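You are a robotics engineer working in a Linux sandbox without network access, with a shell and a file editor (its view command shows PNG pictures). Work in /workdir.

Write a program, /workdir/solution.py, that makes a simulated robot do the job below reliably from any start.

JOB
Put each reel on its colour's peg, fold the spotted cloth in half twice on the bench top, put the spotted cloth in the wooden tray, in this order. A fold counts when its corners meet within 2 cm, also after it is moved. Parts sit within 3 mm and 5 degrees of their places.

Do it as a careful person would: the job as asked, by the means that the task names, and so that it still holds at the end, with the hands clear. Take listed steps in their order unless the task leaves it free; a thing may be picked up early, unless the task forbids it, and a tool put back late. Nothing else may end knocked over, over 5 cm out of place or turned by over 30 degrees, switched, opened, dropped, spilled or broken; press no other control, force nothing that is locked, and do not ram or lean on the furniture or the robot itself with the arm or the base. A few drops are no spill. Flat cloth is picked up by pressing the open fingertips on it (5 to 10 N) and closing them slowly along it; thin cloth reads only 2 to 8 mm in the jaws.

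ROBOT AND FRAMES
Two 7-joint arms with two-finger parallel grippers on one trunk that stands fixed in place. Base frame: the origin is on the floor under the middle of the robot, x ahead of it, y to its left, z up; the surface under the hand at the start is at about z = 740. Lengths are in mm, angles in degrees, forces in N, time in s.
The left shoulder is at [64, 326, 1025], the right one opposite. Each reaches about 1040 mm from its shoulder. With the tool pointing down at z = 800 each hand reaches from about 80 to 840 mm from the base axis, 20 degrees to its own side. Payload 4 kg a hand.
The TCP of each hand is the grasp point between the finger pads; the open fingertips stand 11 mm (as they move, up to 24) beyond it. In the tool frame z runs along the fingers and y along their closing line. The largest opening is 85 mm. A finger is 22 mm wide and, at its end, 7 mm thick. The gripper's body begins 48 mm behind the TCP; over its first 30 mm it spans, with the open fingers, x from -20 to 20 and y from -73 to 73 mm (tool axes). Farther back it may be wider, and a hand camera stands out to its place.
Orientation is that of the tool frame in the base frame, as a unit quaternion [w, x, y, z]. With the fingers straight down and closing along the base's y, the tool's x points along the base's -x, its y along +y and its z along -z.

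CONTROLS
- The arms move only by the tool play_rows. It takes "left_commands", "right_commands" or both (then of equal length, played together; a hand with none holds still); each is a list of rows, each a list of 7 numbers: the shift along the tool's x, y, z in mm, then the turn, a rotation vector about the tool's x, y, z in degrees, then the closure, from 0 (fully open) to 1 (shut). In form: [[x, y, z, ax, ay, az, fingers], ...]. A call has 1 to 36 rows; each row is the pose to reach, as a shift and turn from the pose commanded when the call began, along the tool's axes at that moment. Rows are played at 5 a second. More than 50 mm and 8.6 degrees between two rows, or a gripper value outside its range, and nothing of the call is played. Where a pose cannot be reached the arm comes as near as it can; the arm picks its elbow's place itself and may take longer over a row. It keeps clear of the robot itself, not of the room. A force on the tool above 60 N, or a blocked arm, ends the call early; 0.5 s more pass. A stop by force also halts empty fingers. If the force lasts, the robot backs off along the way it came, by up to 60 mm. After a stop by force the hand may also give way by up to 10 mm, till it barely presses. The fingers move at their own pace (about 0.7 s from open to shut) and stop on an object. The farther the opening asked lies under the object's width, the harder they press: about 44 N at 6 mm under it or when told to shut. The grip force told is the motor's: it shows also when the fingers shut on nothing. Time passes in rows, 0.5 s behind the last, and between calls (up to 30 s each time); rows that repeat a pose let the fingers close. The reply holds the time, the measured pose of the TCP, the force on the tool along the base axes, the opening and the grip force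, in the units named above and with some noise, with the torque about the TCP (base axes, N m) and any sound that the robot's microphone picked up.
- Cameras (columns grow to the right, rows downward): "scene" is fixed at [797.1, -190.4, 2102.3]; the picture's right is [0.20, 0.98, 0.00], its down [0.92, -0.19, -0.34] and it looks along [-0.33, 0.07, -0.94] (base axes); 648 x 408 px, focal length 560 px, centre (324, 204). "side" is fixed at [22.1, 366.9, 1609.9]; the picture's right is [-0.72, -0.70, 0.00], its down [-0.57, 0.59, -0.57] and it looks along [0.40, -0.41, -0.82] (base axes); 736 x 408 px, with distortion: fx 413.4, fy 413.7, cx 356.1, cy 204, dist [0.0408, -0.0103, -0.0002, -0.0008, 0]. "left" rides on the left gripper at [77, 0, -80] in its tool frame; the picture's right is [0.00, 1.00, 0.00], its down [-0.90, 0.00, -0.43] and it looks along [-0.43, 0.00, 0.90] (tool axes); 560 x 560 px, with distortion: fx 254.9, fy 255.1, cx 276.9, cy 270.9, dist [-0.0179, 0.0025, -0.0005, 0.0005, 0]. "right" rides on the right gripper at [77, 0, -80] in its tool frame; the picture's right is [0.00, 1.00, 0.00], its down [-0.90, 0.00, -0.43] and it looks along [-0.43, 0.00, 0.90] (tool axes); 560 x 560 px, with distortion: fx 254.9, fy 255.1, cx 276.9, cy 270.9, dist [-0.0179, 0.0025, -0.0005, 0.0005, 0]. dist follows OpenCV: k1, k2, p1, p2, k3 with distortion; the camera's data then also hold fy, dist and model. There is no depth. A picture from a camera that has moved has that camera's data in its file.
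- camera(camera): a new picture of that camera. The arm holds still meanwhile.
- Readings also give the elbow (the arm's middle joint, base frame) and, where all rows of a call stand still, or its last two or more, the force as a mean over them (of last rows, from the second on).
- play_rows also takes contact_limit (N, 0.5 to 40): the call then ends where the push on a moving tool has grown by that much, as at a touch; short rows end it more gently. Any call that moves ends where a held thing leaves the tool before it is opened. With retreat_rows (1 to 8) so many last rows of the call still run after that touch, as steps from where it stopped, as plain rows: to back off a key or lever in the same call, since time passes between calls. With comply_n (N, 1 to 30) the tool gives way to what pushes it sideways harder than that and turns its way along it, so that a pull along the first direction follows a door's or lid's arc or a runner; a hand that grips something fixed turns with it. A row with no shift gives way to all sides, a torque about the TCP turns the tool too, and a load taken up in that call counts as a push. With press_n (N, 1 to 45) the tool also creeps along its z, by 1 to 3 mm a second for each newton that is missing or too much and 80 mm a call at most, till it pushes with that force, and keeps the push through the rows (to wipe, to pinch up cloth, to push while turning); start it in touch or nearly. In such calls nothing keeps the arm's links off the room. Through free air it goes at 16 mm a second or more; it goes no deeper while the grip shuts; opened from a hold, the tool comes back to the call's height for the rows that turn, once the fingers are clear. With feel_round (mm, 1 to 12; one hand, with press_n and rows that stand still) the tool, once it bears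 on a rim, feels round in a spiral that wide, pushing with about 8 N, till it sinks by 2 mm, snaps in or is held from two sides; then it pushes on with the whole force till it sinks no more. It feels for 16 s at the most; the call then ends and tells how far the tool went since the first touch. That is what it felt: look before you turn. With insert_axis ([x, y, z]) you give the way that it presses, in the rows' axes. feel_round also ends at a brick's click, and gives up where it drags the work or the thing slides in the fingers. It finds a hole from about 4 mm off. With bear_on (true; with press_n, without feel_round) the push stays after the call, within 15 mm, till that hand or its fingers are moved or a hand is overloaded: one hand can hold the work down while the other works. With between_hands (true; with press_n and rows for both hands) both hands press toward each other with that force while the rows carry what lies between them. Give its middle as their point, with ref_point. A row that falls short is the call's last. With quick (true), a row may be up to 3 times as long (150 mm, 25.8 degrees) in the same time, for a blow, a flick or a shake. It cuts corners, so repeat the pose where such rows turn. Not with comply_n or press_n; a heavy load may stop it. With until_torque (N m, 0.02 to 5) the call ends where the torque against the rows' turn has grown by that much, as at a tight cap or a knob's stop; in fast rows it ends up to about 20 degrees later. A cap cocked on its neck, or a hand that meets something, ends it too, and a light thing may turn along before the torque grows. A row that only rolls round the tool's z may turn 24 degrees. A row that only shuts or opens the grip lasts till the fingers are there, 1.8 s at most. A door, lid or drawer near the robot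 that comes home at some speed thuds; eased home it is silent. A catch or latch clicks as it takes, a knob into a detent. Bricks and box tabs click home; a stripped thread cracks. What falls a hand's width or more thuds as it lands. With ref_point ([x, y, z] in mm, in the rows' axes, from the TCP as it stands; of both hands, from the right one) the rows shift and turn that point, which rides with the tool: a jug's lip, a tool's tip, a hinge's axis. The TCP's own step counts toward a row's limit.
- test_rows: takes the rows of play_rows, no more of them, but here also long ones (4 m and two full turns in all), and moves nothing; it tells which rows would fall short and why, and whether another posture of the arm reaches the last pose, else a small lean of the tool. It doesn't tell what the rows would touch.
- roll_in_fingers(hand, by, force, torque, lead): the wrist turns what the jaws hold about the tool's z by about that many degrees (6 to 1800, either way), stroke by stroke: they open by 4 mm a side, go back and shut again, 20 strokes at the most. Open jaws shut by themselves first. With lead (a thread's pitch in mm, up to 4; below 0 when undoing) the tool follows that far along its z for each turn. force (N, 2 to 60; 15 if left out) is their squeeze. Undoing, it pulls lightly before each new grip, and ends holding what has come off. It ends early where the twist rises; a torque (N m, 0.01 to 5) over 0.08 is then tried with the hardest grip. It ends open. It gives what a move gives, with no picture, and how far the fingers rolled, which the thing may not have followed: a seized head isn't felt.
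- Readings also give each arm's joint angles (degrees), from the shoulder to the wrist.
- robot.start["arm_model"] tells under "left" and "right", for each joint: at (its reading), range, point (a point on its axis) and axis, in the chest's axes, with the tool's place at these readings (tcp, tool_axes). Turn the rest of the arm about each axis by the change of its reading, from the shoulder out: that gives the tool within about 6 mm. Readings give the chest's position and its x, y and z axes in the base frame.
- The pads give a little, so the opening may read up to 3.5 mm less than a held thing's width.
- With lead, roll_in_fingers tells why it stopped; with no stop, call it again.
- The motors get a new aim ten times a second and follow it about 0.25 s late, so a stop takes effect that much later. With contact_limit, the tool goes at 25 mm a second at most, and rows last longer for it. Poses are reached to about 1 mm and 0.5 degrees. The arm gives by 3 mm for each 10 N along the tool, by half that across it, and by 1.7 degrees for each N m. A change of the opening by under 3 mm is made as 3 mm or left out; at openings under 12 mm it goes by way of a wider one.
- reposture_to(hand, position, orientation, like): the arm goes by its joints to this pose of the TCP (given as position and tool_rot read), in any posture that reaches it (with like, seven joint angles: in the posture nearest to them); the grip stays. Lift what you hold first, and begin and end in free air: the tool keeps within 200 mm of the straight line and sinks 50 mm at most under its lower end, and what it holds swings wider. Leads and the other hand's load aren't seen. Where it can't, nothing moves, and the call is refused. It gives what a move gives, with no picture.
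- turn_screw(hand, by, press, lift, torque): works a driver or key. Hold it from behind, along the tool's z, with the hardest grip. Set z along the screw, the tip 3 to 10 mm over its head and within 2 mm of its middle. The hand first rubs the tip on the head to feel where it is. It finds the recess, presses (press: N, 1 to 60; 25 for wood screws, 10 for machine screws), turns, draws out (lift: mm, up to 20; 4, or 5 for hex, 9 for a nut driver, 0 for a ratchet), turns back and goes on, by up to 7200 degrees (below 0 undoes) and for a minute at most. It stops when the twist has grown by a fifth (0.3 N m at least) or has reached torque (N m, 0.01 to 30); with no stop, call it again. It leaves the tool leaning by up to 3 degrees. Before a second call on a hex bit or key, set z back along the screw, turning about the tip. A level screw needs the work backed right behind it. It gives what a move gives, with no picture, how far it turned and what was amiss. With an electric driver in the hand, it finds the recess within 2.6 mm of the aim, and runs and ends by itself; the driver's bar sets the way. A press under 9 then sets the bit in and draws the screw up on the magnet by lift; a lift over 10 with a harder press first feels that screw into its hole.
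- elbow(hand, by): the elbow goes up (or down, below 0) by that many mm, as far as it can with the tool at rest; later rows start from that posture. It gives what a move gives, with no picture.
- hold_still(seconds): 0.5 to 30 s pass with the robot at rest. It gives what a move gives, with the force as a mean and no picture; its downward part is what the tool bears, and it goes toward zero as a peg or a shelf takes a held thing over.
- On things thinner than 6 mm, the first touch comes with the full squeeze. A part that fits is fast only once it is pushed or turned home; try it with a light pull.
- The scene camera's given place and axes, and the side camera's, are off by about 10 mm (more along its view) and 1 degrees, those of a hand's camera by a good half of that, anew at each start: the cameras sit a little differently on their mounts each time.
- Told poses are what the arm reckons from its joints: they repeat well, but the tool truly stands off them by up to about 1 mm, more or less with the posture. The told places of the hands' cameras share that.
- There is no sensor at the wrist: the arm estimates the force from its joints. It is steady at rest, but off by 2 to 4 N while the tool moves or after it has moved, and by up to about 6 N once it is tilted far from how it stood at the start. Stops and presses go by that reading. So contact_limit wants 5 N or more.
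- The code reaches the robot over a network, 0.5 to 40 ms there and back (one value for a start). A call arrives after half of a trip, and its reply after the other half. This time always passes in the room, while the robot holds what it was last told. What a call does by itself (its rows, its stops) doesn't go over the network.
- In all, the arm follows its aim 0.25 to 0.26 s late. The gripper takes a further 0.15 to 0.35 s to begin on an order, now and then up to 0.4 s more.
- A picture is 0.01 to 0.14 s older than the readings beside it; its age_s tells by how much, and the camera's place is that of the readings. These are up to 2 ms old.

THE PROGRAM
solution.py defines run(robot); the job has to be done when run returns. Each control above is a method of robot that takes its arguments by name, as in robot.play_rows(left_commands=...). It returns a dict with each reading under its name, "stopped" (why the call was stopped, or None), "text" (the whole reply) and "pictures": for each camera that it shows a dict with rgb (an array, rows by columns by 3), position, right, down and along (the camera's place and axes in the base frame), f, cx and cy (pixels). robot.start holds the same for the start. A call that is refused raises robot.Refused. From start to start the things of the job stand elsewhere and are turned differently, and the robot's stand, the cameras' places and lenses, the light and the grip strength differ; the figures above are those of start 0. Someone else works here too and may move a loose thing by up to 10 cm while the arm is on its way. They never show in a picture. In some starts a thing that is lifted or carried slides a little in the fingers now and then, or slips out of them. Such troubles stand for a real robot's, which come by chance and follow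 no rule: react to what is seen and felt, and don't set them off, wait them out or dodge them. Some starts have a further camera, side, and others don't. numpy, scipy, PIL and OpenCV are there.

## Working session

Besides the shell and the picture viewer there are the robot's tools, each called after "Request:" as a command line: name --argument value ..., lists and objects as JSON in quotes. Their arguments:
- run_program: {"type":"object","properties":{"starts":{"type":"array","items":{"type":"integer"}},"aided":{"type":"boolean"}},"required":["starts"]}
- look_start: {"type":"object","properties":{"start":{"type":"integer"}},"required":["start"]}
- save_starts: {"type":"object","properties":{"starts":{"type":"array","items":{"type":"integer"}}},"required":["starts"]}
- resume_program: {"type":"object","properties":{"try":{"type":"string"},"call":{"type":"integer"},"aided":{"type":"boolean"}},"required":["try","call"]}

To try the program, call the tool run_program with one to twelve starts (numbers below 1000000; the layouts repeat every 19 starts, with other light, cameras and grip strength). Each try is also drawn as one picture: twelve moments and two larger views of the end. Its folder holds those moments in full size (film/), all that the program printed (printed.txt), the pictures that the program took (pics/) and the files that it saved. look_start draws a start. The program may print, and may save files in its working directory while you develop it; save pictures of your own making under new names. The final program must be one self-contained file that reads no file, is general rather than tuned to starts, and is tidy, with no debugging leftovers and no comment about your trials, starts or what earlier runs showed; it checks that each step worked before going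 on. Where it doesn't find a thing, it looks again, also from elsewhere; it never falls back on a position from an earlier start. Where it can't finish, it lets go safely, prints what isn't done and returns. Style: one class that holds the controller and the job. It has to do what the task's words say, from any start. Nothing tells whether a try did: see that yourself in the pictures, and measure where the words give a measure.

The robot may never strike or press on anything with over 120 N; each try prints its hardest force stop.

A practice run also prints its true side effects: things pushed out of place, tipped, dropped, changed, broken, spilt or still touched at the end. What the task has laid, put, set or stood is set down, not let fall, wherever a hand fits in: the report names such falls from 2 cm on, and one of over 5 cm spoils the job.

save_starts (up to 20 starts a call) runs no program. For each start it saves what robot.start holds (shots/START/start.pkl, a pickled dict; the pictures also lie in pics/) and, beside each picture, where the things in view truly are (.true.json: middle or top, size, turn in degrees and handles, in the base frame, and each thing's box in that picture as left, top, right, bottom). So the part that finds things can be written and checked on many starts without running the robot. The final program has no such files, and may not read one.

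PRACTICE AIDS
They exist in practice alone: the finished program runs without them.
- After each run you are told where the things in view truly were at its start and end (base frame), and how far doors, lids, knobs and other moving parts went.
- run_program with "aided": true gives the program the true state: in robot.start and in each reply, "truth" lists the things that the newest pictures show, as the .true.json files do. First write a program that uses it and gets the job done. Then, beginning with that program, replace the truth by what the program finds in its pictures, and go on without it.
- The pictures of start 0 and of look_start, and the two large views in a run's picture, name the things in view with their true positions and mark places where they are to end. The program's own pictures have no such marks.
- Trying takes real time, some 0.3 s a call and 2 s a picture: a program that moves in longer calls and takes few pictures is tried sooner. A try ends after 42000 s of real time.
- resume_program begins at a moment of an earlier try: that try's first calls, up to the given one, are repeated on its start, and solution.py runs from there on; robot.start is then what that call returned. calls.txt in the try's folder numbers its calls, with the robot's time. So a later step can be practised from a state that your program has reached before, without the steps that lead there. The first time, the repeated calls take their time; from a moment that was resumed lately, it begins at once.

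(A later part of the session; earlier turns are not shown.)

```bash
cd /workdir && cat src/d_parts.py src/e_survey.py src/f_reels.py
```

```text
    # ------------------------------------------------------------------ seeing the reels and the stand

    def maps(self, view):
        if "maps" not in view:
            view["maps"] = colour_maps(view["rgb"].astype(np.float32), view["valid"])
        return view["maps"]

    def agreement(self, shape, views, places, turns):
        """For each pose of a shape: the score of its surface in the views, and the best score it could have."""
        points = places[:, None] + shape[:, :3] @ turns.transpose(0, 2, 1)
        normals = shape[:, 3:6] @ turns.transpose(0, 2, 1)
        area, channel, gain, cost = shape[:, 6:].T
        score, most = np.zeros((2, len(places)))
        for view in views:
            u, v = np.moveaxis(self.project(view, points).astype(np.float32), -1, 0)
            seen = cv2.remap(view["valid"].astype(np.uint8), u, v, cv2.INTER_NEAREST)
            weight = area * seen * np.sum(normals * unit(self.lens(view)[0] - places)[:, None], axis=2).clip(0)
            values = cv2.remap(self.maps(view), u, v, cv2.INTER_LINEAR)[:, np.arange(len(shape)), channel.astype(int)]
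            score += np.sum(weight * (gain * values - cost), axis=1)
            most += weight @ (gain - cost).clip(0)
        return score, most

    def fit(self, shape, views, place, turn, spread, rounds=12):
        """Shift and turn a shape till it agrees best with the views; spread is in mm and degrees, base axes."""
        rng = np.random.default_rng(0)
        mean, covariance = np.zeros(6), np.diag(np.square(spread))
        for _ in range(rounds):
            tries = np.r_[[mean], rng.multivariate_normal(mean, covariance, 119)]
            turns = Rotation.from_rotvec(tries[:, 3:], degrees=True) * turn
            score, most = self.agreement(shape, views, place + tries[:, :3], turns.as_matrix())
            best = tries[np.argsort(-score)[:16]]
            covariance = 0.25 * covariance + 0.75 * (best - mean).T @ (best - mean) / len(best)
            mean = best.mean(0)
        place, turn = place + mean[:3], Rotation.from_rotvec(mean[3:], degrees=True) * turn
        score, most = self.agreement(shape, views, place[None], turn.as_matrix()[None])
        return Part(place, turn, score[0], score[0] / max(most[0], 300))

    def likely_places(self, views, channel, middle, half, z):
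        """Where on a level the views agree on a patch of a colour of about a reel's size."""
        x, y = np.mgrid[-half:half:2, -half:half:2]
        points = np.stack([x + middle[0], y + middle[1], np.full(x.shape, z)], axis=-1)
        votes = np.zeros(x.shape)
        for view in views:
            u, v = np.moveaxis(self.project(view, points).astype(np.float32), -1, 0)
            colour = cv2.remap(self.maps(view)[..., channel] * view["valid"], u, v, cv2.INTER_LINEAR)
            votes += (blurred(colour, 4) - 2.6 * blurred(colour, 14)).clip(0)
        places = []
        while len(places) < 3 and votes.max() > 0.08:
            places.append(points[np.unravel_index(votes.argmax(), votes.shape)])
            votes[np.linalg.norm(points - places[-1], axis=2) < 30] = 0
        return places

    def best_fit(self, shape, views, guesses, spread, keep=2):
        """Fit a shape from the most promising of some poses."""
        places, turns = zip(*guesses)
        score, _ = self.agreement(shape, views, np.array(places), np.array([t.as_matrix() for t in turns]))
        fits = [self.fit(shape, views, places[k], turns[k], spread, 16) for k in np.argsort(-score)[:keep]]
        return max(fits, key=lambda part: part.score)

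    def find_stand(self, views, middle):
        """The stand, upright or tipped, with its x from the first colour's peg to the last one's; or None."""
        spots = [self.likely_places(views, k, middle, 400, DISC_Z) for k in range(4)]
        guesses = []
        for k, n in combinations(range(4), 2):
            for a, b in product(spots[k], spots[n]):
                if abs(np.linalg.norm(b - a) - (n - k) * PEG_PITCH) < 14:
                    for roll in (0, -90, 90):
                        turn = Rotation.from_euler("ZX", [bearing(b - a), roll], degrees=True)
                        place = (a + b) / 2 + (2 - (k + n) / 2) * PEG_PITCH * unit(b - a)
                        guesses.append((place + bool(roll) * (8 * Z - 10 * turn.apply(Z)), turn))
        if not guesses:
            return None
        stand = self.best_fit(stand_shape(), views, guesses, [4, 4, 4, 6, 2, 2], keep=3)
        return stand if stand.fit > 0.2 else None

    def without_stand(self, view):
        """The view with the discs and pegs blanked, since they have the reels' colours."""
        self.maps(view)
        hidden = np.zeros(view["valid"].shape, np.uint8)
        for k, (radius, top) in product(range(5), ((21, 0), (6, PEG_LENGTH + 2))):
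            points = [[(k - 2) * PEG_PITCH, 0, z] + radius * heading(a) for z in (0, top) for a in range(0, 360, 20)]
            pixels = self.project(view, self.stand.place + self.stand.turn.apply(points))
            cv2.fillConvexPoly(hidden, cv2.convexHull(pixels.round().astype(np.int32)), 1)
        return dict(view, valid=view["valid"] & (hidden == 0))

    def settled(self, colour, views, reel):
        """Refit a reel that nearly stands or lies on the bench or the board as doing so exactly."""
        axis = reel.turn.apply(Z) * np.sign(reel.turn.apply(Z)[2])
        if axis[2] > np.cos(np.radians(20)):
            axis, height, spin = Z, REEL_LENGTH / 2, 0
        elif axis[2] < np.sin(np.radians(11)):
            axis, height, spin = flat(axis), REEL_RADIUS, 3
        else:
            return reel._replace(turn=standing_on(axis))
        z = min((BENCH_Z + height, BOARD_Z + height), key=lambda z: abs(z - reel.place[2] - 1))
        place = at_height(reel.place, z) if abs(z - reel.place[2]) < 6 else reel.place
        return self.fit(reel_shape(colour), views, place, standing_on(axis), [2, 2, 0, 0, 0, spin], 10)

    def plausible(self, views, reel):
        """Whether a fitted reel matches the views, at a height where it can rest, with pale wood around it."""
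        halo = ring(34, 0, 24, Z, 1000, DARK, -1, -1)
        pale, _ = self.agreement(halo, views, at_height(reel.place, BENCH_Z)[None], np.eye(3)[None])
        seen, _ = self.agreement(halo * ([1] * 8 + [0, 1]), views, at_height(reel.place, BENCH_Z)[None], np.eye(3)[None])
        return reel.fit > 0.28 and BENCH_Z + 8 < reel.place[2] < BENCH_Z + 70 and pale[0] > 0.6 * max(seen[0], 900)

    def find_reel(self, colour, views, middle, half):
        """A loose reel, standing or lying, with its z along the bore; or None."""
        shape, reels = reel_shape(colour), []
        turns = [Rotation.identity(), *(standing_on(heading(a)) for a in range(0, 180, 20))]
        shifts = [np.array(s) for s in product((-10, -5, 0, 5, 10), (-10, -5, 0, 5, 10), (-6, 0, 7))]
        for place in self.likely_places(views, COLOURS.index(colour), middle, half, BENCH_Z + 21):
            for some in (turns[:1], turns[1:]):
                guesses = [(place + shift, turn) for shift in shifts for turn in some]
                reels.append(self.best_fit(shape, views, guesses, [3, 3, 3, 7, 7, 7], keep=1))
        reels = [reel for reel in reels if self.plausible(views, reel)]
        return self.settled(colour, views, max(reels, key=lambda reel: reel.fit * reel.score)) if reels else None

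    def find_tray(self, views, middle):
        """The tray's rim, with its x along its longer sides; or None."""
        turns = [Rotation.from_euler("z", yaw, degrees=True) for yaw in (-20, 0, 20)]
        guesses = [(at_height(middle + [x, y, 0], TRAY_Z), turn)
                   for x, y in product(range(-210, 211, 15), repeat=2) for turn in turns]
        tray = self.best_fit(tray_shape(), views, guesses, [8, 8, 0, 0, 0, 6])
        return tray if tray.fit > 0.45 else None

    # ------------------------------------------------------------------ getting to know the bench

    def park(self, hand):
        """Take a hand up and out to its own side."""
        side = SIDE[hand]
        start = self.here(hand)
        up = pose(at_height(start, max(start[2], BENCH_Z + 200)), *start[3:6])
        aside = pose([400, self.cloth_middle[1] + side * 420, BENCH_Z + 250], side * 90)
        self.play({hand: self.within_reach(hand, up)})
        self.travel(hand, self.within_reach(hand, aside))

    def find_cloth(self):
        for hand in HANDS:
            self.unwind(hand)
        for hand, point in (("right", (480, -230)), ("right", (480, -480)), ("left", (480, 100)), ("left", (480, 400))):
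            spots = self.find_spots(self.look_at(hand, point, 430, 60 * SIDE[hand]), point, 420)
            if len(spots) > 25:
                return at_height((spots.min(0) + spots.max(0)) / 2, CLOTH_Z)
        raise self.Trouble("the spotted cloth is nowhere to be seen")

    def study_cloth(self):
        """Look at the flat cloth from all sides with both hands: this calibrates the cameras and measures it."""
        for attempt in range(3):
            self.cloth_middle = self.find_cloth()
            views = []
            for hand in ("right", "left"):
                for yaw, pitch, height, x, y in CLOTH_VIEWS:
                    point = self.cloth_middle + [x, y * SIDE[hand], 0]
                    views.append(self.look_at(hand, point, height + 15 * attempt, yaw * SIDE[hand], pitch))
                    views[-1]["spots"] = self.find_spots(views[-1], self.cloth_middle, 330)
                if hand == "right":
                    self.park(hand)
            self.cloth = self.calibrate(views) and self.learn_cloth(views)
            if self.cloth:
                self.cloth_middle = self.cloth.corners.mean(0)
                return
        raise self.Trouble("the cloth could not be measured")

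    # ------------------------------------------------------------------ the reels

    def seat(self, colour):
        """The middle of a reel that sits on its peg."""
        return self.stand.place + self.stand.turn.apply([(COLOURS.index(colour) - 2) * PEG_PITCH, 0, REEL_LENGTH / 2])

    def views_around(self, point, height):
        return self.look_down("left", point, height, (270, 180, 90), 14)

    def locate_stand(self):
        for offset in ((-30, 300), (0, 450), (150, 300), (-150, 300), (0, -400)):
            middle = self.cloth_middle + [*offset, 0]
            self.stand = self.find_stand(self.look_down("left", middle, 330, (240, 120), 5), middle)
            if self.stand:
                return
        raise self.Trouble("the reel stand is nowhere to be seen")

    def is_seated(self, colour, views):
        shape = reel_shape(colour)
        reel = self.fit(shape[shape[:, 2] > 5], views, self.seat(colour), self.stand.turn, [1, 1, 0.5, 0, 0, 0], 4)
        return reel.fit > 0.4 and np.linalg.norm(reel.place - self.seat(colour)) < 5

    def survey_stand(self):
        """Note the stand's pose and which reels sit on their pegs. Gives the views."""
        views = self.views_around(self.stand.place + 55 * Y, 250)
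        self.seated = [colour for colour in COLOURS if self.is_seated(colour, views)]
        if not self.seated:
            self.stand = self.find_stand(views, self.stand.place) or self.stand
        empty = [colour for colour in COLOURS if colour not in self.seated]
        if len(empty) > 2:
            self.stand = self.fit(stand_shape(empty), views, self.stand.place, self.stand.turn, [2, 2, 2, 4, 1, 1], 16)
        return views

    def survey_reels(self):
        """Note where the reels are that don't sit on their pegs."""
        views = [self.without_stand(view) for view in self.survey_stand()]
        self.reels = {colour: self.find_reel(colour, views, self.stand.place + 70 * Y, 260)
                      for colour in COLOURS if colour not in self.seated}

    def clearance(self, target, ignored=None):
        """How far the gripper at a pose keeps from the bench, the board, the pegs and the reels."""
        points = target[:3] + hand_surface(target[6]) @ attitude(*target[3:6]).T
        local = self.stand.turn.inv().apply(points - self.stand.place)
        over_board = np.all(np.abs(points[:, :2] - self.stand.place[:2] - [0, 40]) < [145, 90], axis=1)
        gaps = [4 + points[:, 2] - np.where(over_board, BOARD_Z, BENCH_Z),
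                np.linalg.norm((np.abs(local - [0, 0, -7]) - [120, 20, 7]).clip(0), axis=1)]
        bodies = [(reel.place, reel.turn, REEL_RADIUS) for colour, reel in self.reels.items() if reel and colour != ignored]
        bodies += [(self.seat(colour), self.stand.turn, REEL_RADIUS if colour in self.seated else 4) for colour in COLOURS]
        for place, turn, radius in bodies:
            local = turn.inv().apply(points - place)
            gaps.append(np.hypot((np.linalg.norm(local[:, :2], axis=1) - radius).clip(0),
                                 (np.abs(local[:, 2]) - REEL_LENGTH / 2).clip(0)))
        return min(gap.min() for gap in gaps)

    def comfortable(self, hand, target):
        """Whether the arm is neither cramped nor stretched at a pose and above it."""
        lengths = [np.linalg.norm(self.stretch(hand, moved(target, Z * z))) for z in (0, 90)]
        return 268 < min(lengths) and max(lengths) < 720

    def best_pose(self, choices, ignored=None):
        """Of (pose, drawback) pairs, the left hand's reachable pose with the best clearance less drawback."""
        rated = [(min(self.clearance(target, ignored), 12) - drawback, target)
                 for target, drawback in choices if self.comfortable("left", target)]
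        for rating, target in sorted(rated, key=lambda pair: -pair[0])[:8]:
            if self.clearance(target, ignored) > 1 and self.can_reach({"left": [moved(target, Z * 90), target]}):
                return target
        raise self.Trouble("no room for the hand")

    def grip_for(self, colour):
        """A standing reel is taken by its top, a lying one aslant so that it can be turned upright."""
        reel = self.reels[colour]
        axis = reel.turn.apply(Z)
        if abs(axis[2]) > 0.75:
            yaws = range(-20, 300, 10) if axis[2] > 0.99 else (bearing(axis) + np.array([70, 90, 270, 290])) % 360
            choices = [(pose(reel.place + 16 * axis, yaw, pitch, opening=46), abs(yaw - 180) / 60 + abs(pitch) / 4)
                       for yaw in yaws for pitch in (0, -12, 12, -24, 24)]
        else:
            yaws = (bearing(axis) + np.array([0, 180]) + 40) % 360 - 40
            choices = [(corner_pose(reel.place - 11 * Z - 6 * np.sign(pitch) * heading(yaw), yaw, pitch, 44), drawback)
                       for yaw in yaws for pitch, drawback in ((32, 0), (-50, 2), (24, 4), (-42, 6))]
        return self.best_pose(choices, colour)

    def reach_for(self, colour):
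        """Go above a reel and give its grip. If a close look doesn't find it there, look for it from all sides."""
        for _ in range(2):
            grip, reel = self.grip_for(colour), self.reels[colour]
            self.rise("left")
            self.go({"left": pose(at_height(grip, CARRY_Z), *grip[3:6])})
            view = self.without_stand(self.look_from("left", moved(grip, Z * 48, FULL_OPENING)))
            again = self.fit(reel_shape(colour), [view], reel.place, reel.turn, [2, 2, 0, 0, 0, 0], 8)
            if again.fit > 0.3 and np.linalg.norm(again.place - reel.place) < 4:
                return grip
            self.note("again", colour)
            views = [self.without_stand(view) for view in self.views_around(reel.place, 210)]
            self.reels[colour] = self.find_reel(colour, views, reel.place, 150)
            if not self.reels[colour]:
                break
        raise self.Trouble(f"the {colour} reel is not where it was seen")

    def pick(self, colour):
        """Grip a reel, and note its place and axis in the tool's frame."""
        grip = self.reach_for(colour)
        reel = self.reels[colour]
        self.go({"left": moved(grip, Z * 42)}, settle=2)
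        if self.play({"left": grip}, step=6, contact_limit=10):
            raise self.Trouble(f"the hand met something on its way to the {colour} reel")
        self.go({"left": moved(grip, opening=24)}, settle=1)
        if not self.holds_reel():
            raise self.Trouble(f"the {colour} reel was missed")
        tcp, axes = self.measured("left")
        self.held = (reel.place - tcp) @ axes * [1, 0, 1], unit(reel.turn.apply(Z) @ axes * [1, 0, 1])

    def holds_reel(self):
        return 25.5 < self.width("left") < 33

    def upright_pose(self, middle, yaw, opening=24):
        """The hand's pose that holds the reel upright with its middle at a point."""
        offset, axis = self.held
        pitch = np.clip(wrap(np.degrees(np.arctan2(axis[0], axis[2])), 180), -54, 34)
        return pose(middle - attitude(yaw, pitch) @ offset, yaw, pitch, opening=opening)

    def carry_reel(self, target):
        self.rise("left")
        self.go({"left": [pose(at_height(target, CARRY_Z), *target[3:]), target]}, settle=1)
        if not self.holds_reel():
            raise self.Trouble("the reel slipped out of the fingers")

    def release(self, opening=44):
        start = self.here("left")
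        self.go({"left": moved(start, opening=opening)}, settle=1)
        self.go({"left": moved(start, Z * 45, opening)}, step=15)

    def stand_up(self, colour):
        """Stand the held reel on a free place of the bench."""
        here = self.here("left")
        choices = []
        for x, y in product((-90, -30, 30, 90, 150), (165, 215)):
            middle = at_height(self.stand.place + [x, y, 0], BENCH_Z + REEL_LENGTH / 2)
            others = [np.linalg.norm(reel.place - middle) for c, reel in self.reels.items() if reel and c != colour]
            if min(others, default=99) > 62 and self.comfortable("left", pose(middle + 16 * Z)):
                way = np.linalg.norm(middle - here[:3]) / 200
                choices += [(self.upright_pose(middle, yaw, 44), way + abs(yaw - here[3]) / 60)
                            for yaw in range(-20, 300, 20)]
        target = moved(self.best_pose(choices, colour), opening=24)
        self.carry_reel(moved(target, Z * 16))
        self.play({"left": moved(target, Z * -8)}, step=2, contact_limit=6)
        tcp, axes = self.measured("left")
        self.release()
        place = at_height(tcp + axes @ self.held[0], BENCH_Z + REEL_LENGTH / 2)
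        self.reels[colour] = Part(place, Rotation.identity(), 0, 0)

    def set_on_peg(self, colour):
        """Lower the held reel onto its peg. Where it meets the peg's tip, lift it and try a little to the side."""
        row = bearing(self.stand.turn.apply(X))
        choices = [(self.upright_pose(self.seat(colour), (row + yaw + 40) % 360 - 40, 40), abs(yaw - 180) / 60)
                   for yaw in (0, 20, 140, 160, 180, 200, 220)]
        target = moved(self.best_pose(choices, colour), opening=24)
        self.carry_reel(moved(target, Z * (PEG_LENGTH + 5)))
        self.note("carried", colour, self.held)
        for k, shift in enumerate(PEG_SEARCH):
            trial = moved(target, attitude(target[3]) @ [shift.real, shift.imag, 0])
            self.go({"left": pose(at_height(trial, self.here("left")[2]), *trial[3:])}, settle=1)
            stop = self.play({"left": moved(trial, Z * -7)}, step=2.5, contact_limit=6)
            if not stop or not self.holds_reel():
                break
            if self.here("left")[2] < target[2] + PEG_LENGTH / 2:
                self.note("inserted", colour, (k, self.here("left")[:3] - target[:3]))
                self.release(40)
                self.seated.append(colour)
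                del self.reels[colour]
                return
            self.go({"left": moved(self.here("left"), Z * 4)})
        raise self.Trouble(f"the {colour} reel does not go onto its peg")

    def put_reel(self, colour):
        try:
            self.pick(colour)
            if abs(self.reels[colour].turn.apply(Z)[2]) > 0.99:
                self.set_on_peg(colour)
            else:
                self.stand_up(colour)
        except self.Trouble:
            if self.aim["left"][6] < 30 and self.holds_reel():
                self.stand_up(colour)
            raise

    def right_stand(self):
        """Take a stand that lies on its side by its middle peg, and turn it up onto the place where its base was."""
        axis = self.stand.turn.apply(Z)
        peg, base = self.stand.place + 18 * axis, self.stand.place - 14 * axis
        yaw = (bearing(axis) + 220) % 360 - 40
        grip = corner_pose(peg - 8 * Z - 3 * heading(yaw), yaw, 34, opening=22)
        self.rise("left")
        self.go({"left": [pose(at_height(grip, CARRY_Z), *grip[3:]), moved(grip, Z * 42)]}, settle=2)
        if self.play({"left": grip}, step=6, contact_limit=10):
            raise self.Trouble("the hand met something on its way to the stand")
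        self.go({"left": moved(grip, opening=0)}, settle=1)
        tcp, axes = self.measured("left")
        way = []
        for angle in np.radians(np.linspace(0, 88, 9)):
            point = at_height(peg + (base - peg) * np.sin(angle), BOARD_Z + 10 + 20 * np.cos(angle) + 32 * np.sin(angle))
            pitch = grip[4] - np.degrees(angle)
            way.append(pose(point - attitude(yaw, pitch) @ ((peg - tcp) @ axes), yaw, pitch, opening=0))
        self.go({"left": way}, step=6, turn=5)
        self.play({"left": moved(way[-1], Z * -14)}, step=2, contact_limit=6)
        self.release(22)

    def nudge_stand(self):
        """Push a stand that rides on a rail of its frame toward its low side, so that it drops in."""
        row, axis = self.stand.turn.apply([X, Z])
        push = across(row) * np.sign(across(row) @ axis)
        start = tip_pose(at_height(self.stand.place - 38 * push, BOARD_Z + 9), bearing(push) % 360, opening=70)
        self.rise("left")
        self.go({"left": [pose(at_height(start, CARRY_Z), *start[3:]), moved(start, Z * 30)]}, settle=1)
        if not self.play({"left": start}, step=6, contact_limit=10):
            self.play({"left": moved(start, 17 * push)}, step=2, contact_limit=10)
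        self.go({"left": moved(start, Z * 60)}, step=15)

    def square_stand(self):
        """Grip the base of a stand that lies level on the rails of its frame, and feel round till it drops in."""
        grip = tip_pose(at_height(self.stand.place, BOARD_Z + 12), 180, opening=58)
        self.rise("left")
        self.go({"left": [pose(at_height(grip, CARRY_Z), *grip[3:]), moved(grip, Z * 50)]}, settle=1)
        if not self.play({"left": grip}, step=6, contact_limit=10):
            self.go({"left": moved(grip, opening=33)}, least=4, settle=2)
            self.play({"left": self.here("left")}, least=4, press_n=8, feel_round=6)
        self.release(58)

    def draw_cloth_clear(self):
        """Slide the cloth along its diagonal, away from the stand."""
        corner = min(self.cloth.corners, key=lambda corner: np.linalg.norm(corner - self.stand.place))
        way = unit(self.cloth_middle - corner)
        start = tip_pose(at_height(self.cloth_middle + 130 * way, BENCH_Z), bearing(way), opening=60)
        self.park("left")
        self.go({"right": moved(start, Z * 120)})
        self.touch_down({"right": start})
        self.play({"right": moved(self.here("right"), 48 * way)}, step=4, press_n=7)
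        self.go({"right": moved(self.here("right"), Z * 100)}, step=20)
        self.park("right")

    def seat_stand(self):
        """A stand that is out of its frame is put back, once the cloth is out from under it."""
        for attempt in range(5):
            self.survey_stand()
            lean = np.degrees(np.arccos(self.stand.turn.apply(Z)[2]))
            self.note("lean", lean)
            if lean < 4 and (attempt == 0 or self.stand.place[2] < DISC_Z + 2.5):
                return
            if attempt == 0:
                self.draw_cloth_clear()
            elif lean > 45:
                self.right_stand()
            elif lean > 4:
                self.nudge_stand()
            else:
                self.square_stand()

    def put_reels(self):
        for _ in range(14):
            try:
                self.survey_reels()
                if not self.reels:
                    return
                found = [colour for colour, reel in self.reels.items() if reel] or self.search_reels()
                for colour in sorted(found, key=lambda colour: self.reels[colour].place[1]):
                    self.put_reel(colour)
            except self.Trouble as trouble:
                print(f"Trying again: {trouble}.")
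        raise self.Trouble("not all reels are on their pegs")

    def search_reels(self):
        """Look farther afield for reels that were not seen around the stand. Gives the colours found."""
        for offset in ((0, 220), (0, -150), (220, 50), (-100, 50), (0, -350)):
            middle = self.stand.place + [*offset, 0]
            views = [self.without_stand(view) for view in self.views_around(middle, 230)]
            self.reels = {colour: self.find_reel(colour, views, middle, 200) for colour in self.reels}
            if any(self.reels.values()):
                return [colour for colour, reel in self.reels.items() if reel]
        raise self.Trouble(f"the {' and '.join(self.reels)} reel is nowhere to be seen")
```

```bash
cd /workdir && cat src/g_cloth.py src/h_main.py; cat dev/ed.py
```

```text
    # ------------------------------------------------------------------ handling the cloth

    def board_edge(self):
        """The y of the reel board's edge on the cloth's side."""
        return self.stand.place[1] - 45

    def locate_tray(self):
        for offset in ((0, -600), (100, -500), (-60, -720), (250, -650)):
            middle = self.stand.place + [*offset, 0]
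            self.tray = self.find_tray(self.look_down("right", middle, 400, (-90, -180)), middle)
            if self.tray:
                return
        raise self.Trouble("the tray is nowhere to be seen")

    def top_layer(self, views, z, half=330):
        """The spots in view, and the flat cloth laid so that its own spots cover them."""
        seen = max((self.find_spots(view, self.cloth_middle, half, z) for view in views), key=len)
        match = match_spots(self.cloth.spots, seen)
        if not match:
            raise self.Trouble("the cloth's spots are not recognised")
        return seen[match[3]], Cloth(*(carried(points, *match[:2]) for points in self.cloth))

    def leaning(self, hand, point, yaw):
        """The pose with the shut fingertips at a point, leaning toward the shoulder as far as the reach asks.

        The left hand always leans to its own side, to keep its wrist clear of the right arm. The right hand leans
        back instead, since leaning to its side would roll the crease over.
        """
        least, sideways = (25, 28) if hand == "left" else (0, 0)
        poses = [tip_pose(point, yaw, max(lean - sideways, 0), -min(lean, sideways), 0) for lean in range(least, 60)]
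        return next((p for p in poses if np.linalg.norm(self.stretch(hand, p)) < 700), poses[-1])

    def room_ahead(self, hand, target):
        """How far a pose has to move ahead so that the wrist just keeps clear of the shoulder."""
        x, y, z = self.stretch(hand, target)
        return np.sqrt(max(264.0 ** 2 - y * y - z * z, 0)) - x

    def touch_down(self, grips):
        self.go({hand: moved(grip, Z * 22) for hand, grip in grips.items()}, settle=1)
        self.go({hand: moved(grip, Z * 4) for hand, grip in grips.items()}, step=6)
        self.play({hand: self.here(hand) for hand in grips}, least=6, press_n=7)

    def approach(self, spots, grips, z):
        """Go above poses that go with these spots, and correct the poses by a close look."""
        self.go({hand: [self.within_reach(hand, pose(at_height(grip, CARRY_Z + 15), *grip[3:6])),
                        moved(grip, Z * 60, FULL_OPENING)] for hand, grip in grips.items()}, settle=2)
        corrected = {}
        for hand, grip in grips.items():
            match = match_spots(spots, self.find_spots(self.snap(hand), grip, 150, z), least=6)
            place = carried(grip[:3], *match[:2]) if match else np.inf
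            self.note("close", hand, place - grip[:3], match)
            if np.linalg.norm(place - grip[:3]) > 15:
                raise self.Trouble("the cloth is not where it was")
            corrected[hand] = pose(place, *grip[3:])
        return corrected

    def pinch(self, grips, drift=(0, 0, 0)):
        """Pinch the cloth up; the hands drift by so much while they shut."""
        self.touch_down(grips)
        self.play({hand: moved(self.here(hand), drift, 0) for hand in grips}, least=5, press_n=7)
        for _ in range(3):
            self.go({hand: moved(self.here(hand), Z * 2, 0) for hand in grips}, settle=3)
            if min(self.state[hand + "_grip_force"] for hand in grips) > 9:
                break
        self.check_hold(grips)

    def check_hold(self, hands):
        self.note("hold", [self.width(hand) for hand in hands])
        if min(map(self.width, hands)) < 0.35:
            raise self.Trouble("the cloth is not in the fingers")

    def let_go(self, hand, opening, shift):
        """Open a little and draw the fingers off the crease."""
        self.go({hand: moved(self.aim[hand], opening=opening)}, settle=1)
        self.go({hand: moved(self.aim[hand], shift)}, step=11)
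        self.go({hand: self.within_reach(hand, moved(self.aim[hand], Z * 80))})

    def set_down(self):
        """Lower whatever the hands hold, open them and take them up."""
        shut = [hand for hand in HANDS if self.aim[hand][6] < 30 and self.width(hand) > 0.35]
        if shut:
            drop = min(self.here(hand)[2] for hand in shut) - BENCH_Z - 45
            self.play({hand: moved(self.here(hand), -Z * max(drop, 0)) for hand in shut}, step=10, contact_limit=10)
            self.play({hand: moved(self.here(hand), opening=self.width(hand) + 20) for hand in shut}, settle=1)
        for hand in HANDS:
            here = self.here(hand)
            if here[2] < CARRY_Z or hand in shut:
                back = moved(here, -40 * attitude(*here[3:6])[:, 2])
                self.play({hand: [back, self.within_reach(hand, moved(back, Z * 80))]}, step=15)

    # ------------------------------------------------------------------ the first fold

    def carry_ridge(self, way, half, **options):
        """Carry the cloth's middle line, held at both ends, through (middle, yaw) pairs."""
        self.go({hand: [self.leaning(hand, point - SIDE[hand] * half * heading(yaw), yaw) for point, yaw in way]
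                 for hand in HANDS}, **options)
        self.check_hold(HANDS)

    def fold_once(self):
        """Lift the cloth by the ends of its middle line and lay it down, the crease on the left.

        The left hand keeps hold of the crease's near end, whose place on the bench is given.
        """
        spots, cloth = self.top_layer(self.look_down("right", self.cloth_middle, 330, (-110, -20)), CLOTH_Z)
        middle, ahead = at_height(cloth.corners.mean(0), BENCH_Z), unit(cloth.corners[3] - cloth.corners[0])
        self.cloth_middle = middle
        self.note("spread", np.ptp(spots @ across(ahead)))
        if np.ptp(spots @ across(ahead)) < 210:
            raise self.Trouble("the cloth does not lie open")
        ends = [edge_point(cloth.outline, middle, way) - RIDGE_INSET * way for way in (-ahead, ahead)]
        grips = {hand: tip_pose(end, bearing(ahead), opening=RIDGE_OPENING) for hand, end in zip(HANDS, ends)}
        self.pinch(self.approach(cloth.spots, grips, CLOTH_Z))
        near, far = (at_height(self.here(hand), BENCH_Z) for hand in HANDS)
        middle, half, yaw = (near + far) / 2, np.linalg.norm(far - near) / 2, bearing(far - near)
        length, top = FIRST_LAY[0][-1], FIRST_LAY[1][0]
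        end = np.array([max(self.stand.place[0] - 15, 490), self.board_edge() - 65, BENCH_Z])
        start = end - length * Y
        self.carry_ridge([(middle + Z * z, yaw) for z in (40, top)], half, step=18)
        self.carry_ridge([(middle + (start - middle) * t + Z * (top + 12 * min(1, 3 * t)), yaw * (1 - t))
                          for t in np.linspace(0.2, 1, 5)], half, step=25, settle=3)
        self.carry_ridge([(start + Y * d + Z * np.interp(d, *FIRST_LAY), 0) for d in np.linspace(0, length, 22)],
                         half, step=30)
        self.note("laid")
        out = max(self.room_ahead("right", clamp_pose(end - half * X + point - 8 * Y)) for point in CLAMP_WAY)
        out = max(out, 490 + half - end[0])
        self.carry_ridge([(end + X * d + Z * 11, 0) for d in np.linspace(0, out, 5)], half, step=20)
        self.let_go("right", 16, Z * 32 + Y * 15)
        self.cloth_middle = end + X * out - Y * PACKET_HALF[1]
        _, top = self.top_layer(self.look_down("right", self.cloth_middle, 260, (-100,)), LAYER_Z[1], 220)
        gaps = (top.corners[[0, 3], 1] + top.corners[[1, 2], 1]) - 2 * (end[1] + RIDGE_OPENING / 2)
        self.note("fold1", gaps)
        if np.abs(gaps).max() > WORST_GAP:
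            raise self.Trouble("the corners of the first fold do not meet")
        return end + X * (out - half)

    # ------------------------------------------------------------------ the second fold

    def tent_corner(self, held):
        """Where the corners lie that end the raised hem."""
        for shift in (0, 30, 60):
            view = self.look_from("right", pose(held + [20 + shift, -200, 130 + shift], -100, -22, 15))
            spots = self.find_spots(view, held + [40, -90, 0], 130, LAYER_Z[1])
            self.note("tent", view, held)
            if len(spots):
                outline = self.outline(view, spots, LAYER_Z[1], 65)
                corner = self.corner_of(outline, held + TENT_CORNER, np.array([X, Y]))
                if corner is not None and np.linalg.norm(corner - held - TENT_CORNER) < 35:
                    return at_height(corner, BENCH_Z)
        return held + TENT_CORNER

    def clamp_hem(self, held):
        """Raise the near hem by the held end of the crease, run a finger under it to the corners, and clamp both.

        Gives the clamp's place on the bench.
        """
        tent = [tip_pose(held + t * np.array([0, -5, TENT_HEIGHT]), 0, 0, -45 * t, 0) for t in (0.3, 0.6, 1)]
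        self.go({"left": tent}, step=15, settle=3)
        self.check_hold(["left"])
        for attempts_left in (2, 1, 0):
            shift = self.tent_corner(held) - held - TENT_CORNER
            self.note("shift", held, shift)
            points = [held + point + shift * share for point, share in zip(CLAMP_WAY, (0.5, 0.5, 0.5, 1))]
            way = [clamp_pose(point) for point in points]
            self.go({"right": way[:2]}, settle=2)
            self.go({"right": way[2]}, step=11, settle=1)
            self.go({"right": way[3]}, step=11, settle=1)
            self.go({"right": clamp_pose(points[3] + [2, -2, 3], opening=0)}, least=6, settle=4)
            self.note("clamped")
            if self.width("right") > TWO_LAYERS or not attempts_left:
                break
            self.go({"right": way[3]}, least=3, settle=2)
            self.go({"right": [clamp_pose(points[3] - 55 * X), moved(way[0], Z * 50)]}, step=11)
        self.check_hold(HANDS)
        return at_height(points[3], BENCH_Z)

    def hem_poses(self, point, slope, opening=0):
        """Both hands' poses that hold the hem along y, the clamp's tips at a point, the cloth sloping down ahead."""
        crease = point + HEM_SPAN * Y - HEM_BACK * attitude(0, 90 - slope)[:, 2]
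        pitch, roll, skew = (np.interp(point[2] - BENCH_Z, (14, 70, 125), angles) for angles in HEM_ANGLES)
        return {"left": tip_pose(crease, 0, pitch, roll, opening), "right": tip_pose(point, -90, skew, 90 - slope, opening)}

    def hem_paths(self, origin, way):
        poses = [self.hem_poses(origin + X * ahead + Z * height, slope) for ahead, height, slope in way]
        return {hand: np.array([pair[hand] for pair in poses]) for hand in HANDS}

    def carry_hem(self, origin, way, **options):
        self.go(self.hem_paths(origin, way), **options)
        self.check_hold(HANDS)

    def lift_hem(self, origin):
        """Lift the hem till the strip hangs. On the way the clamp leans as its wrist needs it to."""
        for lean in (-25, -35, -45, -12, 0, 15):
            paths = self.hem_paths(origin, HEM_LIFT)
            paths["right"][:-1, 4] += lean
            if self.can_reach(paths, 20, 7):
                break
        self.note("lean2", lean)
        self.go(paths, step=20)
        self.check_hold(HANDS)

    def fold_again(self, held):
        """Hang the strip from its near hem, lay its lower half down, and bring the hem back onto the other one."""
        self.lift_hem(self.clamp_hem(held))
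        start = np.array([max(self.stand.place[0] - 110, 400), self.board_edge() - 230, BENCH_Z])
        start += X * max(0, self.room_ahead("right", self.hem_poses(start + [60, -10, 40], 52)["right"]))
        self.carry_hem(start, [(0, 292, 70)], step=25, settle=4)
        self.note("hang", start)
        self.carry_hem(start, SECOND_DRAG, step=25, settle=2)
        self.cloth_middle = start + [130, 50, 0]
        _, lower = self.top_layer([self.snap("right")], LAYER_Z[1], 100)
        self.note("drag", start, lower)
        goal = at_height(lower.corners[3] + LOWER_MIDDLE, BENCH_Z) - CLAMPED_CORNER
        self.carry_hem(goal, SECOND_LAY[:2], step=18)
        self.carry_hem(goal, SECOND_LAY[2:], step=10, settle=2)
        self.cloth_middle = goal + [70, 45, 0]
        slope, opening, back, up = RELEASE
        self.go(self.hem_poses(goal + Z * 14, slope))
        self.go(self.hem_poses(goal + Z * 16, slope, opening), settle=1)
        self.go({"left": moved(self.aim["left"], -45 * attitude(*self.aim["left"][3:6])[:, 2]),
                 "right": moved(self.aim["right"], [-back, 0, up])}, step=10)
        self.go({hand: moved(self.aim[hand], [10, SIDE[hand] * 30, 100]) for hand in HANDS})
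        self.park("left")
        gap = flat(self.look_at_packet().corner - lower.corners[3])
        self.note("gap", gap)
        if np.linalg.norm(gap) > WORST_GAP:
            raise self.Trouble("the corners of the second fold do not meet")

    # ------------------------------------------------------------------ into the tray

    def look_at_packet(self):
        """Find the twice folded cloth by the spots of its top quarter."""
        spots, top = self.top_layer(self.look_down("right", self.cloth_middle, 240, (-90, -180)), LAYER_Z[2], 240)
        ahead = heading(bearing(top.corners[2] - top.corners[1]) + CREASE_SKEW)
        axes = np.array([ahead, across(ahead)])
        tip = at_height(top.corners.mean(0), BENCH_Z) - TIP_ROUNDING @ axes
        self.cloth_middle = tip - PACKET_HALF @ axes
        self.note("packet", spots, ahead)
        return Packet(spots, tip, ahead, top.corners[1])

    def slide_packet(self, packet, middle, inward):
        """Press on the packet, turn its crease to face inward and slide it to a place. Its layers move as one."""
        start = tip_pose(self.cloth_middle + 5 * Z, bearing(packet.ahead) - 90, opening=76)
        self.touch_down(self.approach(packet.spots, {"right": start}, LAYER_Z[2]))
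        start = self.here("right")
        end = pose(at_height(middle, start[2]), bearing(inward) - 90, opening=76)
        stop = self.play({"right": [pose((start[:3] + end[:3]) / 2, *end[3:]), end]}, step=12, turn=5, press_n=7)
        self.go({"right": moved(self.here("right"), Z * 40)}, step=15)
        self.cloth_middle = at_height(self.here("right"), BENCH_Z)
        if stop:
            raise self.Trouble(f"the cloth does not slide ({stop})")

    def tip_grip(self, tip, ahead):
        """The left hand's pose that pinches the packet's folded tip."""
        outward = unit(ahead + across(ahead))
        return tip_pose(tip + (TIP_OPENING / 2 - TIP_DEPTH) * outward + 3 * Z, bearing(outward) + 270, 0, -7, TIP_OPENING)

    def packet_station(self, inward):
        """Where the packet is taken up: in line with the tray, clear of the board, and in both hands' reach."""
        y = self.board_edge() - 125
        x = self.tray.place[0] + (y - self.tray.place[1]) * inward[0] / inward[1]
        station = np.array([max(x, self.stand.place[0] - 85, 350), y, BENCH_Z])
        tip = PACKET_HALF @ np.array([inward, across(inward)])
        while station[0] > 350 and np.linalg.norm(self.stretch("left", self.tip_grip(station + tip, inward))) > 695:
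            station -= 5 * X
        return station

    def clamp_packet(self, packet):
        """Raise the packet by its folded tip, clamp all its layers at the last crease, and let the tip go."""
        spots, tip, ahead, _ = packet
        grip, outward = self.tip_grip(tip, ahead), unit(ahead + across(ahead))
        pinched = tip - TIP_DEPTH * outward
        self.park("right")
        self.pinch(self.approach(spots, {"left": grip}, LAYER_Z[2]), -outward * TIP_OPENING / 2)
        self.go({"left": tip_pose(pinched + TIP_HEIGHT * Z, grip[3], 18, 5, 0)}, step=12, settle=2)
        self.check_hold(["left"])
        self.locate_tray()
        nose, angles = tip - PACKET_HALF[1] * across(ahead) + 12 * Z, NOSE_ATTITUDE + [bearing(ahead), 0, 0]
        way = [clamp_pose(nose + out * ahead + up * Z, angles, NOSE_OPENING) for out, up in NOSE_WAY]
        self.go({"right": way[:2]}, settle=2)
        self.note("snap", ahead)
        self.go({"right": way[2]}, step=11, settle=1)
        self.note("snap", ahead)
        self.go({"right": clamp_pose(nose + NOSE_WAY[2][0] * ahead + 4 * Z, angles, 0)}, least=7, settle=4)
        self.note("nose", ahead)
        if FOUR_LAYERS[0] < self.width("right") < FOUR_LAYERS[1]:
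            self.go({"left": tip_pose(pinched + 48 * Z, grip[3], 18, 0, 0)}, step=10)
            self.let_go("left", 24, 40 * Z + 10 * outward)
            self.park("left")
            return
        self.go({"right": way[2]}, least=4, settle=2)
        self.go({"right": way[1::-1]}, step=15)
        self.go({"left": tip_pose(tip + 14 * Z, grip[3], 0, -15, 0)}, step=10)
        self.let_go("left", 24, 30 * Z + 20 * outward)
        raise self.Trouble("the clamp did not take the cloth's crease cleanly")

    def trail_packet(self):
        """Trail the packet behind the clamp, over the rim, into the tray."""
        inward = self.tray.turn.apply(-Y)
        goal = at_height(self.tray.place, BENCH_Z) + NOSE_IN_TRAY @ np.array([inward, across(inward)])
        point, axes = self.measured("right")
        start = at_height(point + FINGER_REACH[1][0] * axes[:, 2], BENCH_Z)
        length, yaw = (goal - start) @ inward, bearing(inward) - 90
        way = []
        for left in np.linspace(length - 20, 0, 20):
            aside = (start - goal + length * inward) * np.interp(left, (200, length), (0, 1))
            roll = np.interp(left, (0, 110), (NOSE_ROLL, NOSE_ATTITUDE[2]))
            way.append(tip_pose(goal - left * inward + aside + Z * np.interp(left, *OVER_RIM), yaw, 0, roll, 0))
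        for part in (way[:8], way[8:15], way[15:]):
            self.go({"right": part}, step=18)
            self.note("trail", inward)
            self.cloth_middle = at_height(self.here("right"), BENCH_Z) - PACKET_HALF[0] * inward
            self.check_hold(["right"])
        self.let_go("right", 22, 34 * Z + 26 * inward)

    def lay_in_tray(self):
        for _ in range(8):
            try:
                self.park("left")
                self.locate_tray()
                packet, inward = self.look_at_packet(), self.tray.turn.apply(-Y)
                offset = self.tray.turn.inv().apply(self.cloth_middle - self.tray.place)[:2]
                self.note("local", offset)
                if np.abs(offset).max() < 60:
                    return
                station = self.packet_station(inward)
                if np.linalg.norm(station - self.cloth_middle) > 20 or packet.ahead @ inward < 0.99:
                    self.slide_packet(packet, station, inward)
                else:
                    self.clamp_packet(packet)
                    self.trail_packet()
            except self.Trouble as trouble:
                print(f"Trying again: {trouble}.")
                self.set_down()
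        raise self.Trouble("the cloth is not in the tray")

    # ------------------------------------------------------------------ the whole job

    def fold_cloth(self):
        for _ in range(4):
            try:
                self.park("left")
                return self.fold_again(self.fold_once())
            except self.Trouble as trouble:
                print(f"Trying again: {trouble}.")
                self.set_down()
        raise self.Trouble("the cloth could not be folded")

    def place_reels(self):
        self.study_cloth()
        self.locate_stand()
        self.seat_stand()
        self.put_reels()

    def work(self):
        steps = [("the reels on their pegs", self.place_reels), ("the cloth folded twice", self.fold_cloth),
                 ("the cloth in the tray", self.lay_in_tray)]
        try:
            while steps:
                steps[0][1]()
                del steps[0]
        except (self.Trouble, self.robot.Refused) as trouble:
            self.set_down()
            print(f"Stopped: {trouble}. Not done: {', '.join(name for name, _ in steps)}.")
        else:
            print("Done.")


def run(robot):
    Job(robot).work()
import re
def sub(f, a, b):
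    s = open(f).read(); assert s.count(a) == 1, (f, a, s.count(a)); open(f, 'w').write(s.replace(a, b))
def method(f, name, text):
    s = open(f).read(); m = re.search(r'^    def %s\(.*?(?=^    def |^    # ---|^def |\Z)' % name, s, flags=re.S | re.M); assert m, name
    tail = s[m.end():]; open(f, 'w').write(s[:m.start()] + (text.strip('\n') + ('\n\n' if tail else '\n') if text else '') + tail)
H, T, B, C, D, E, F, G, M = ('/workdir/src/' + n + '.py' for n in 'a_head a_tools b_motion c_sight d_parts e_survey f_reels g_cloth h_main'.split())
```

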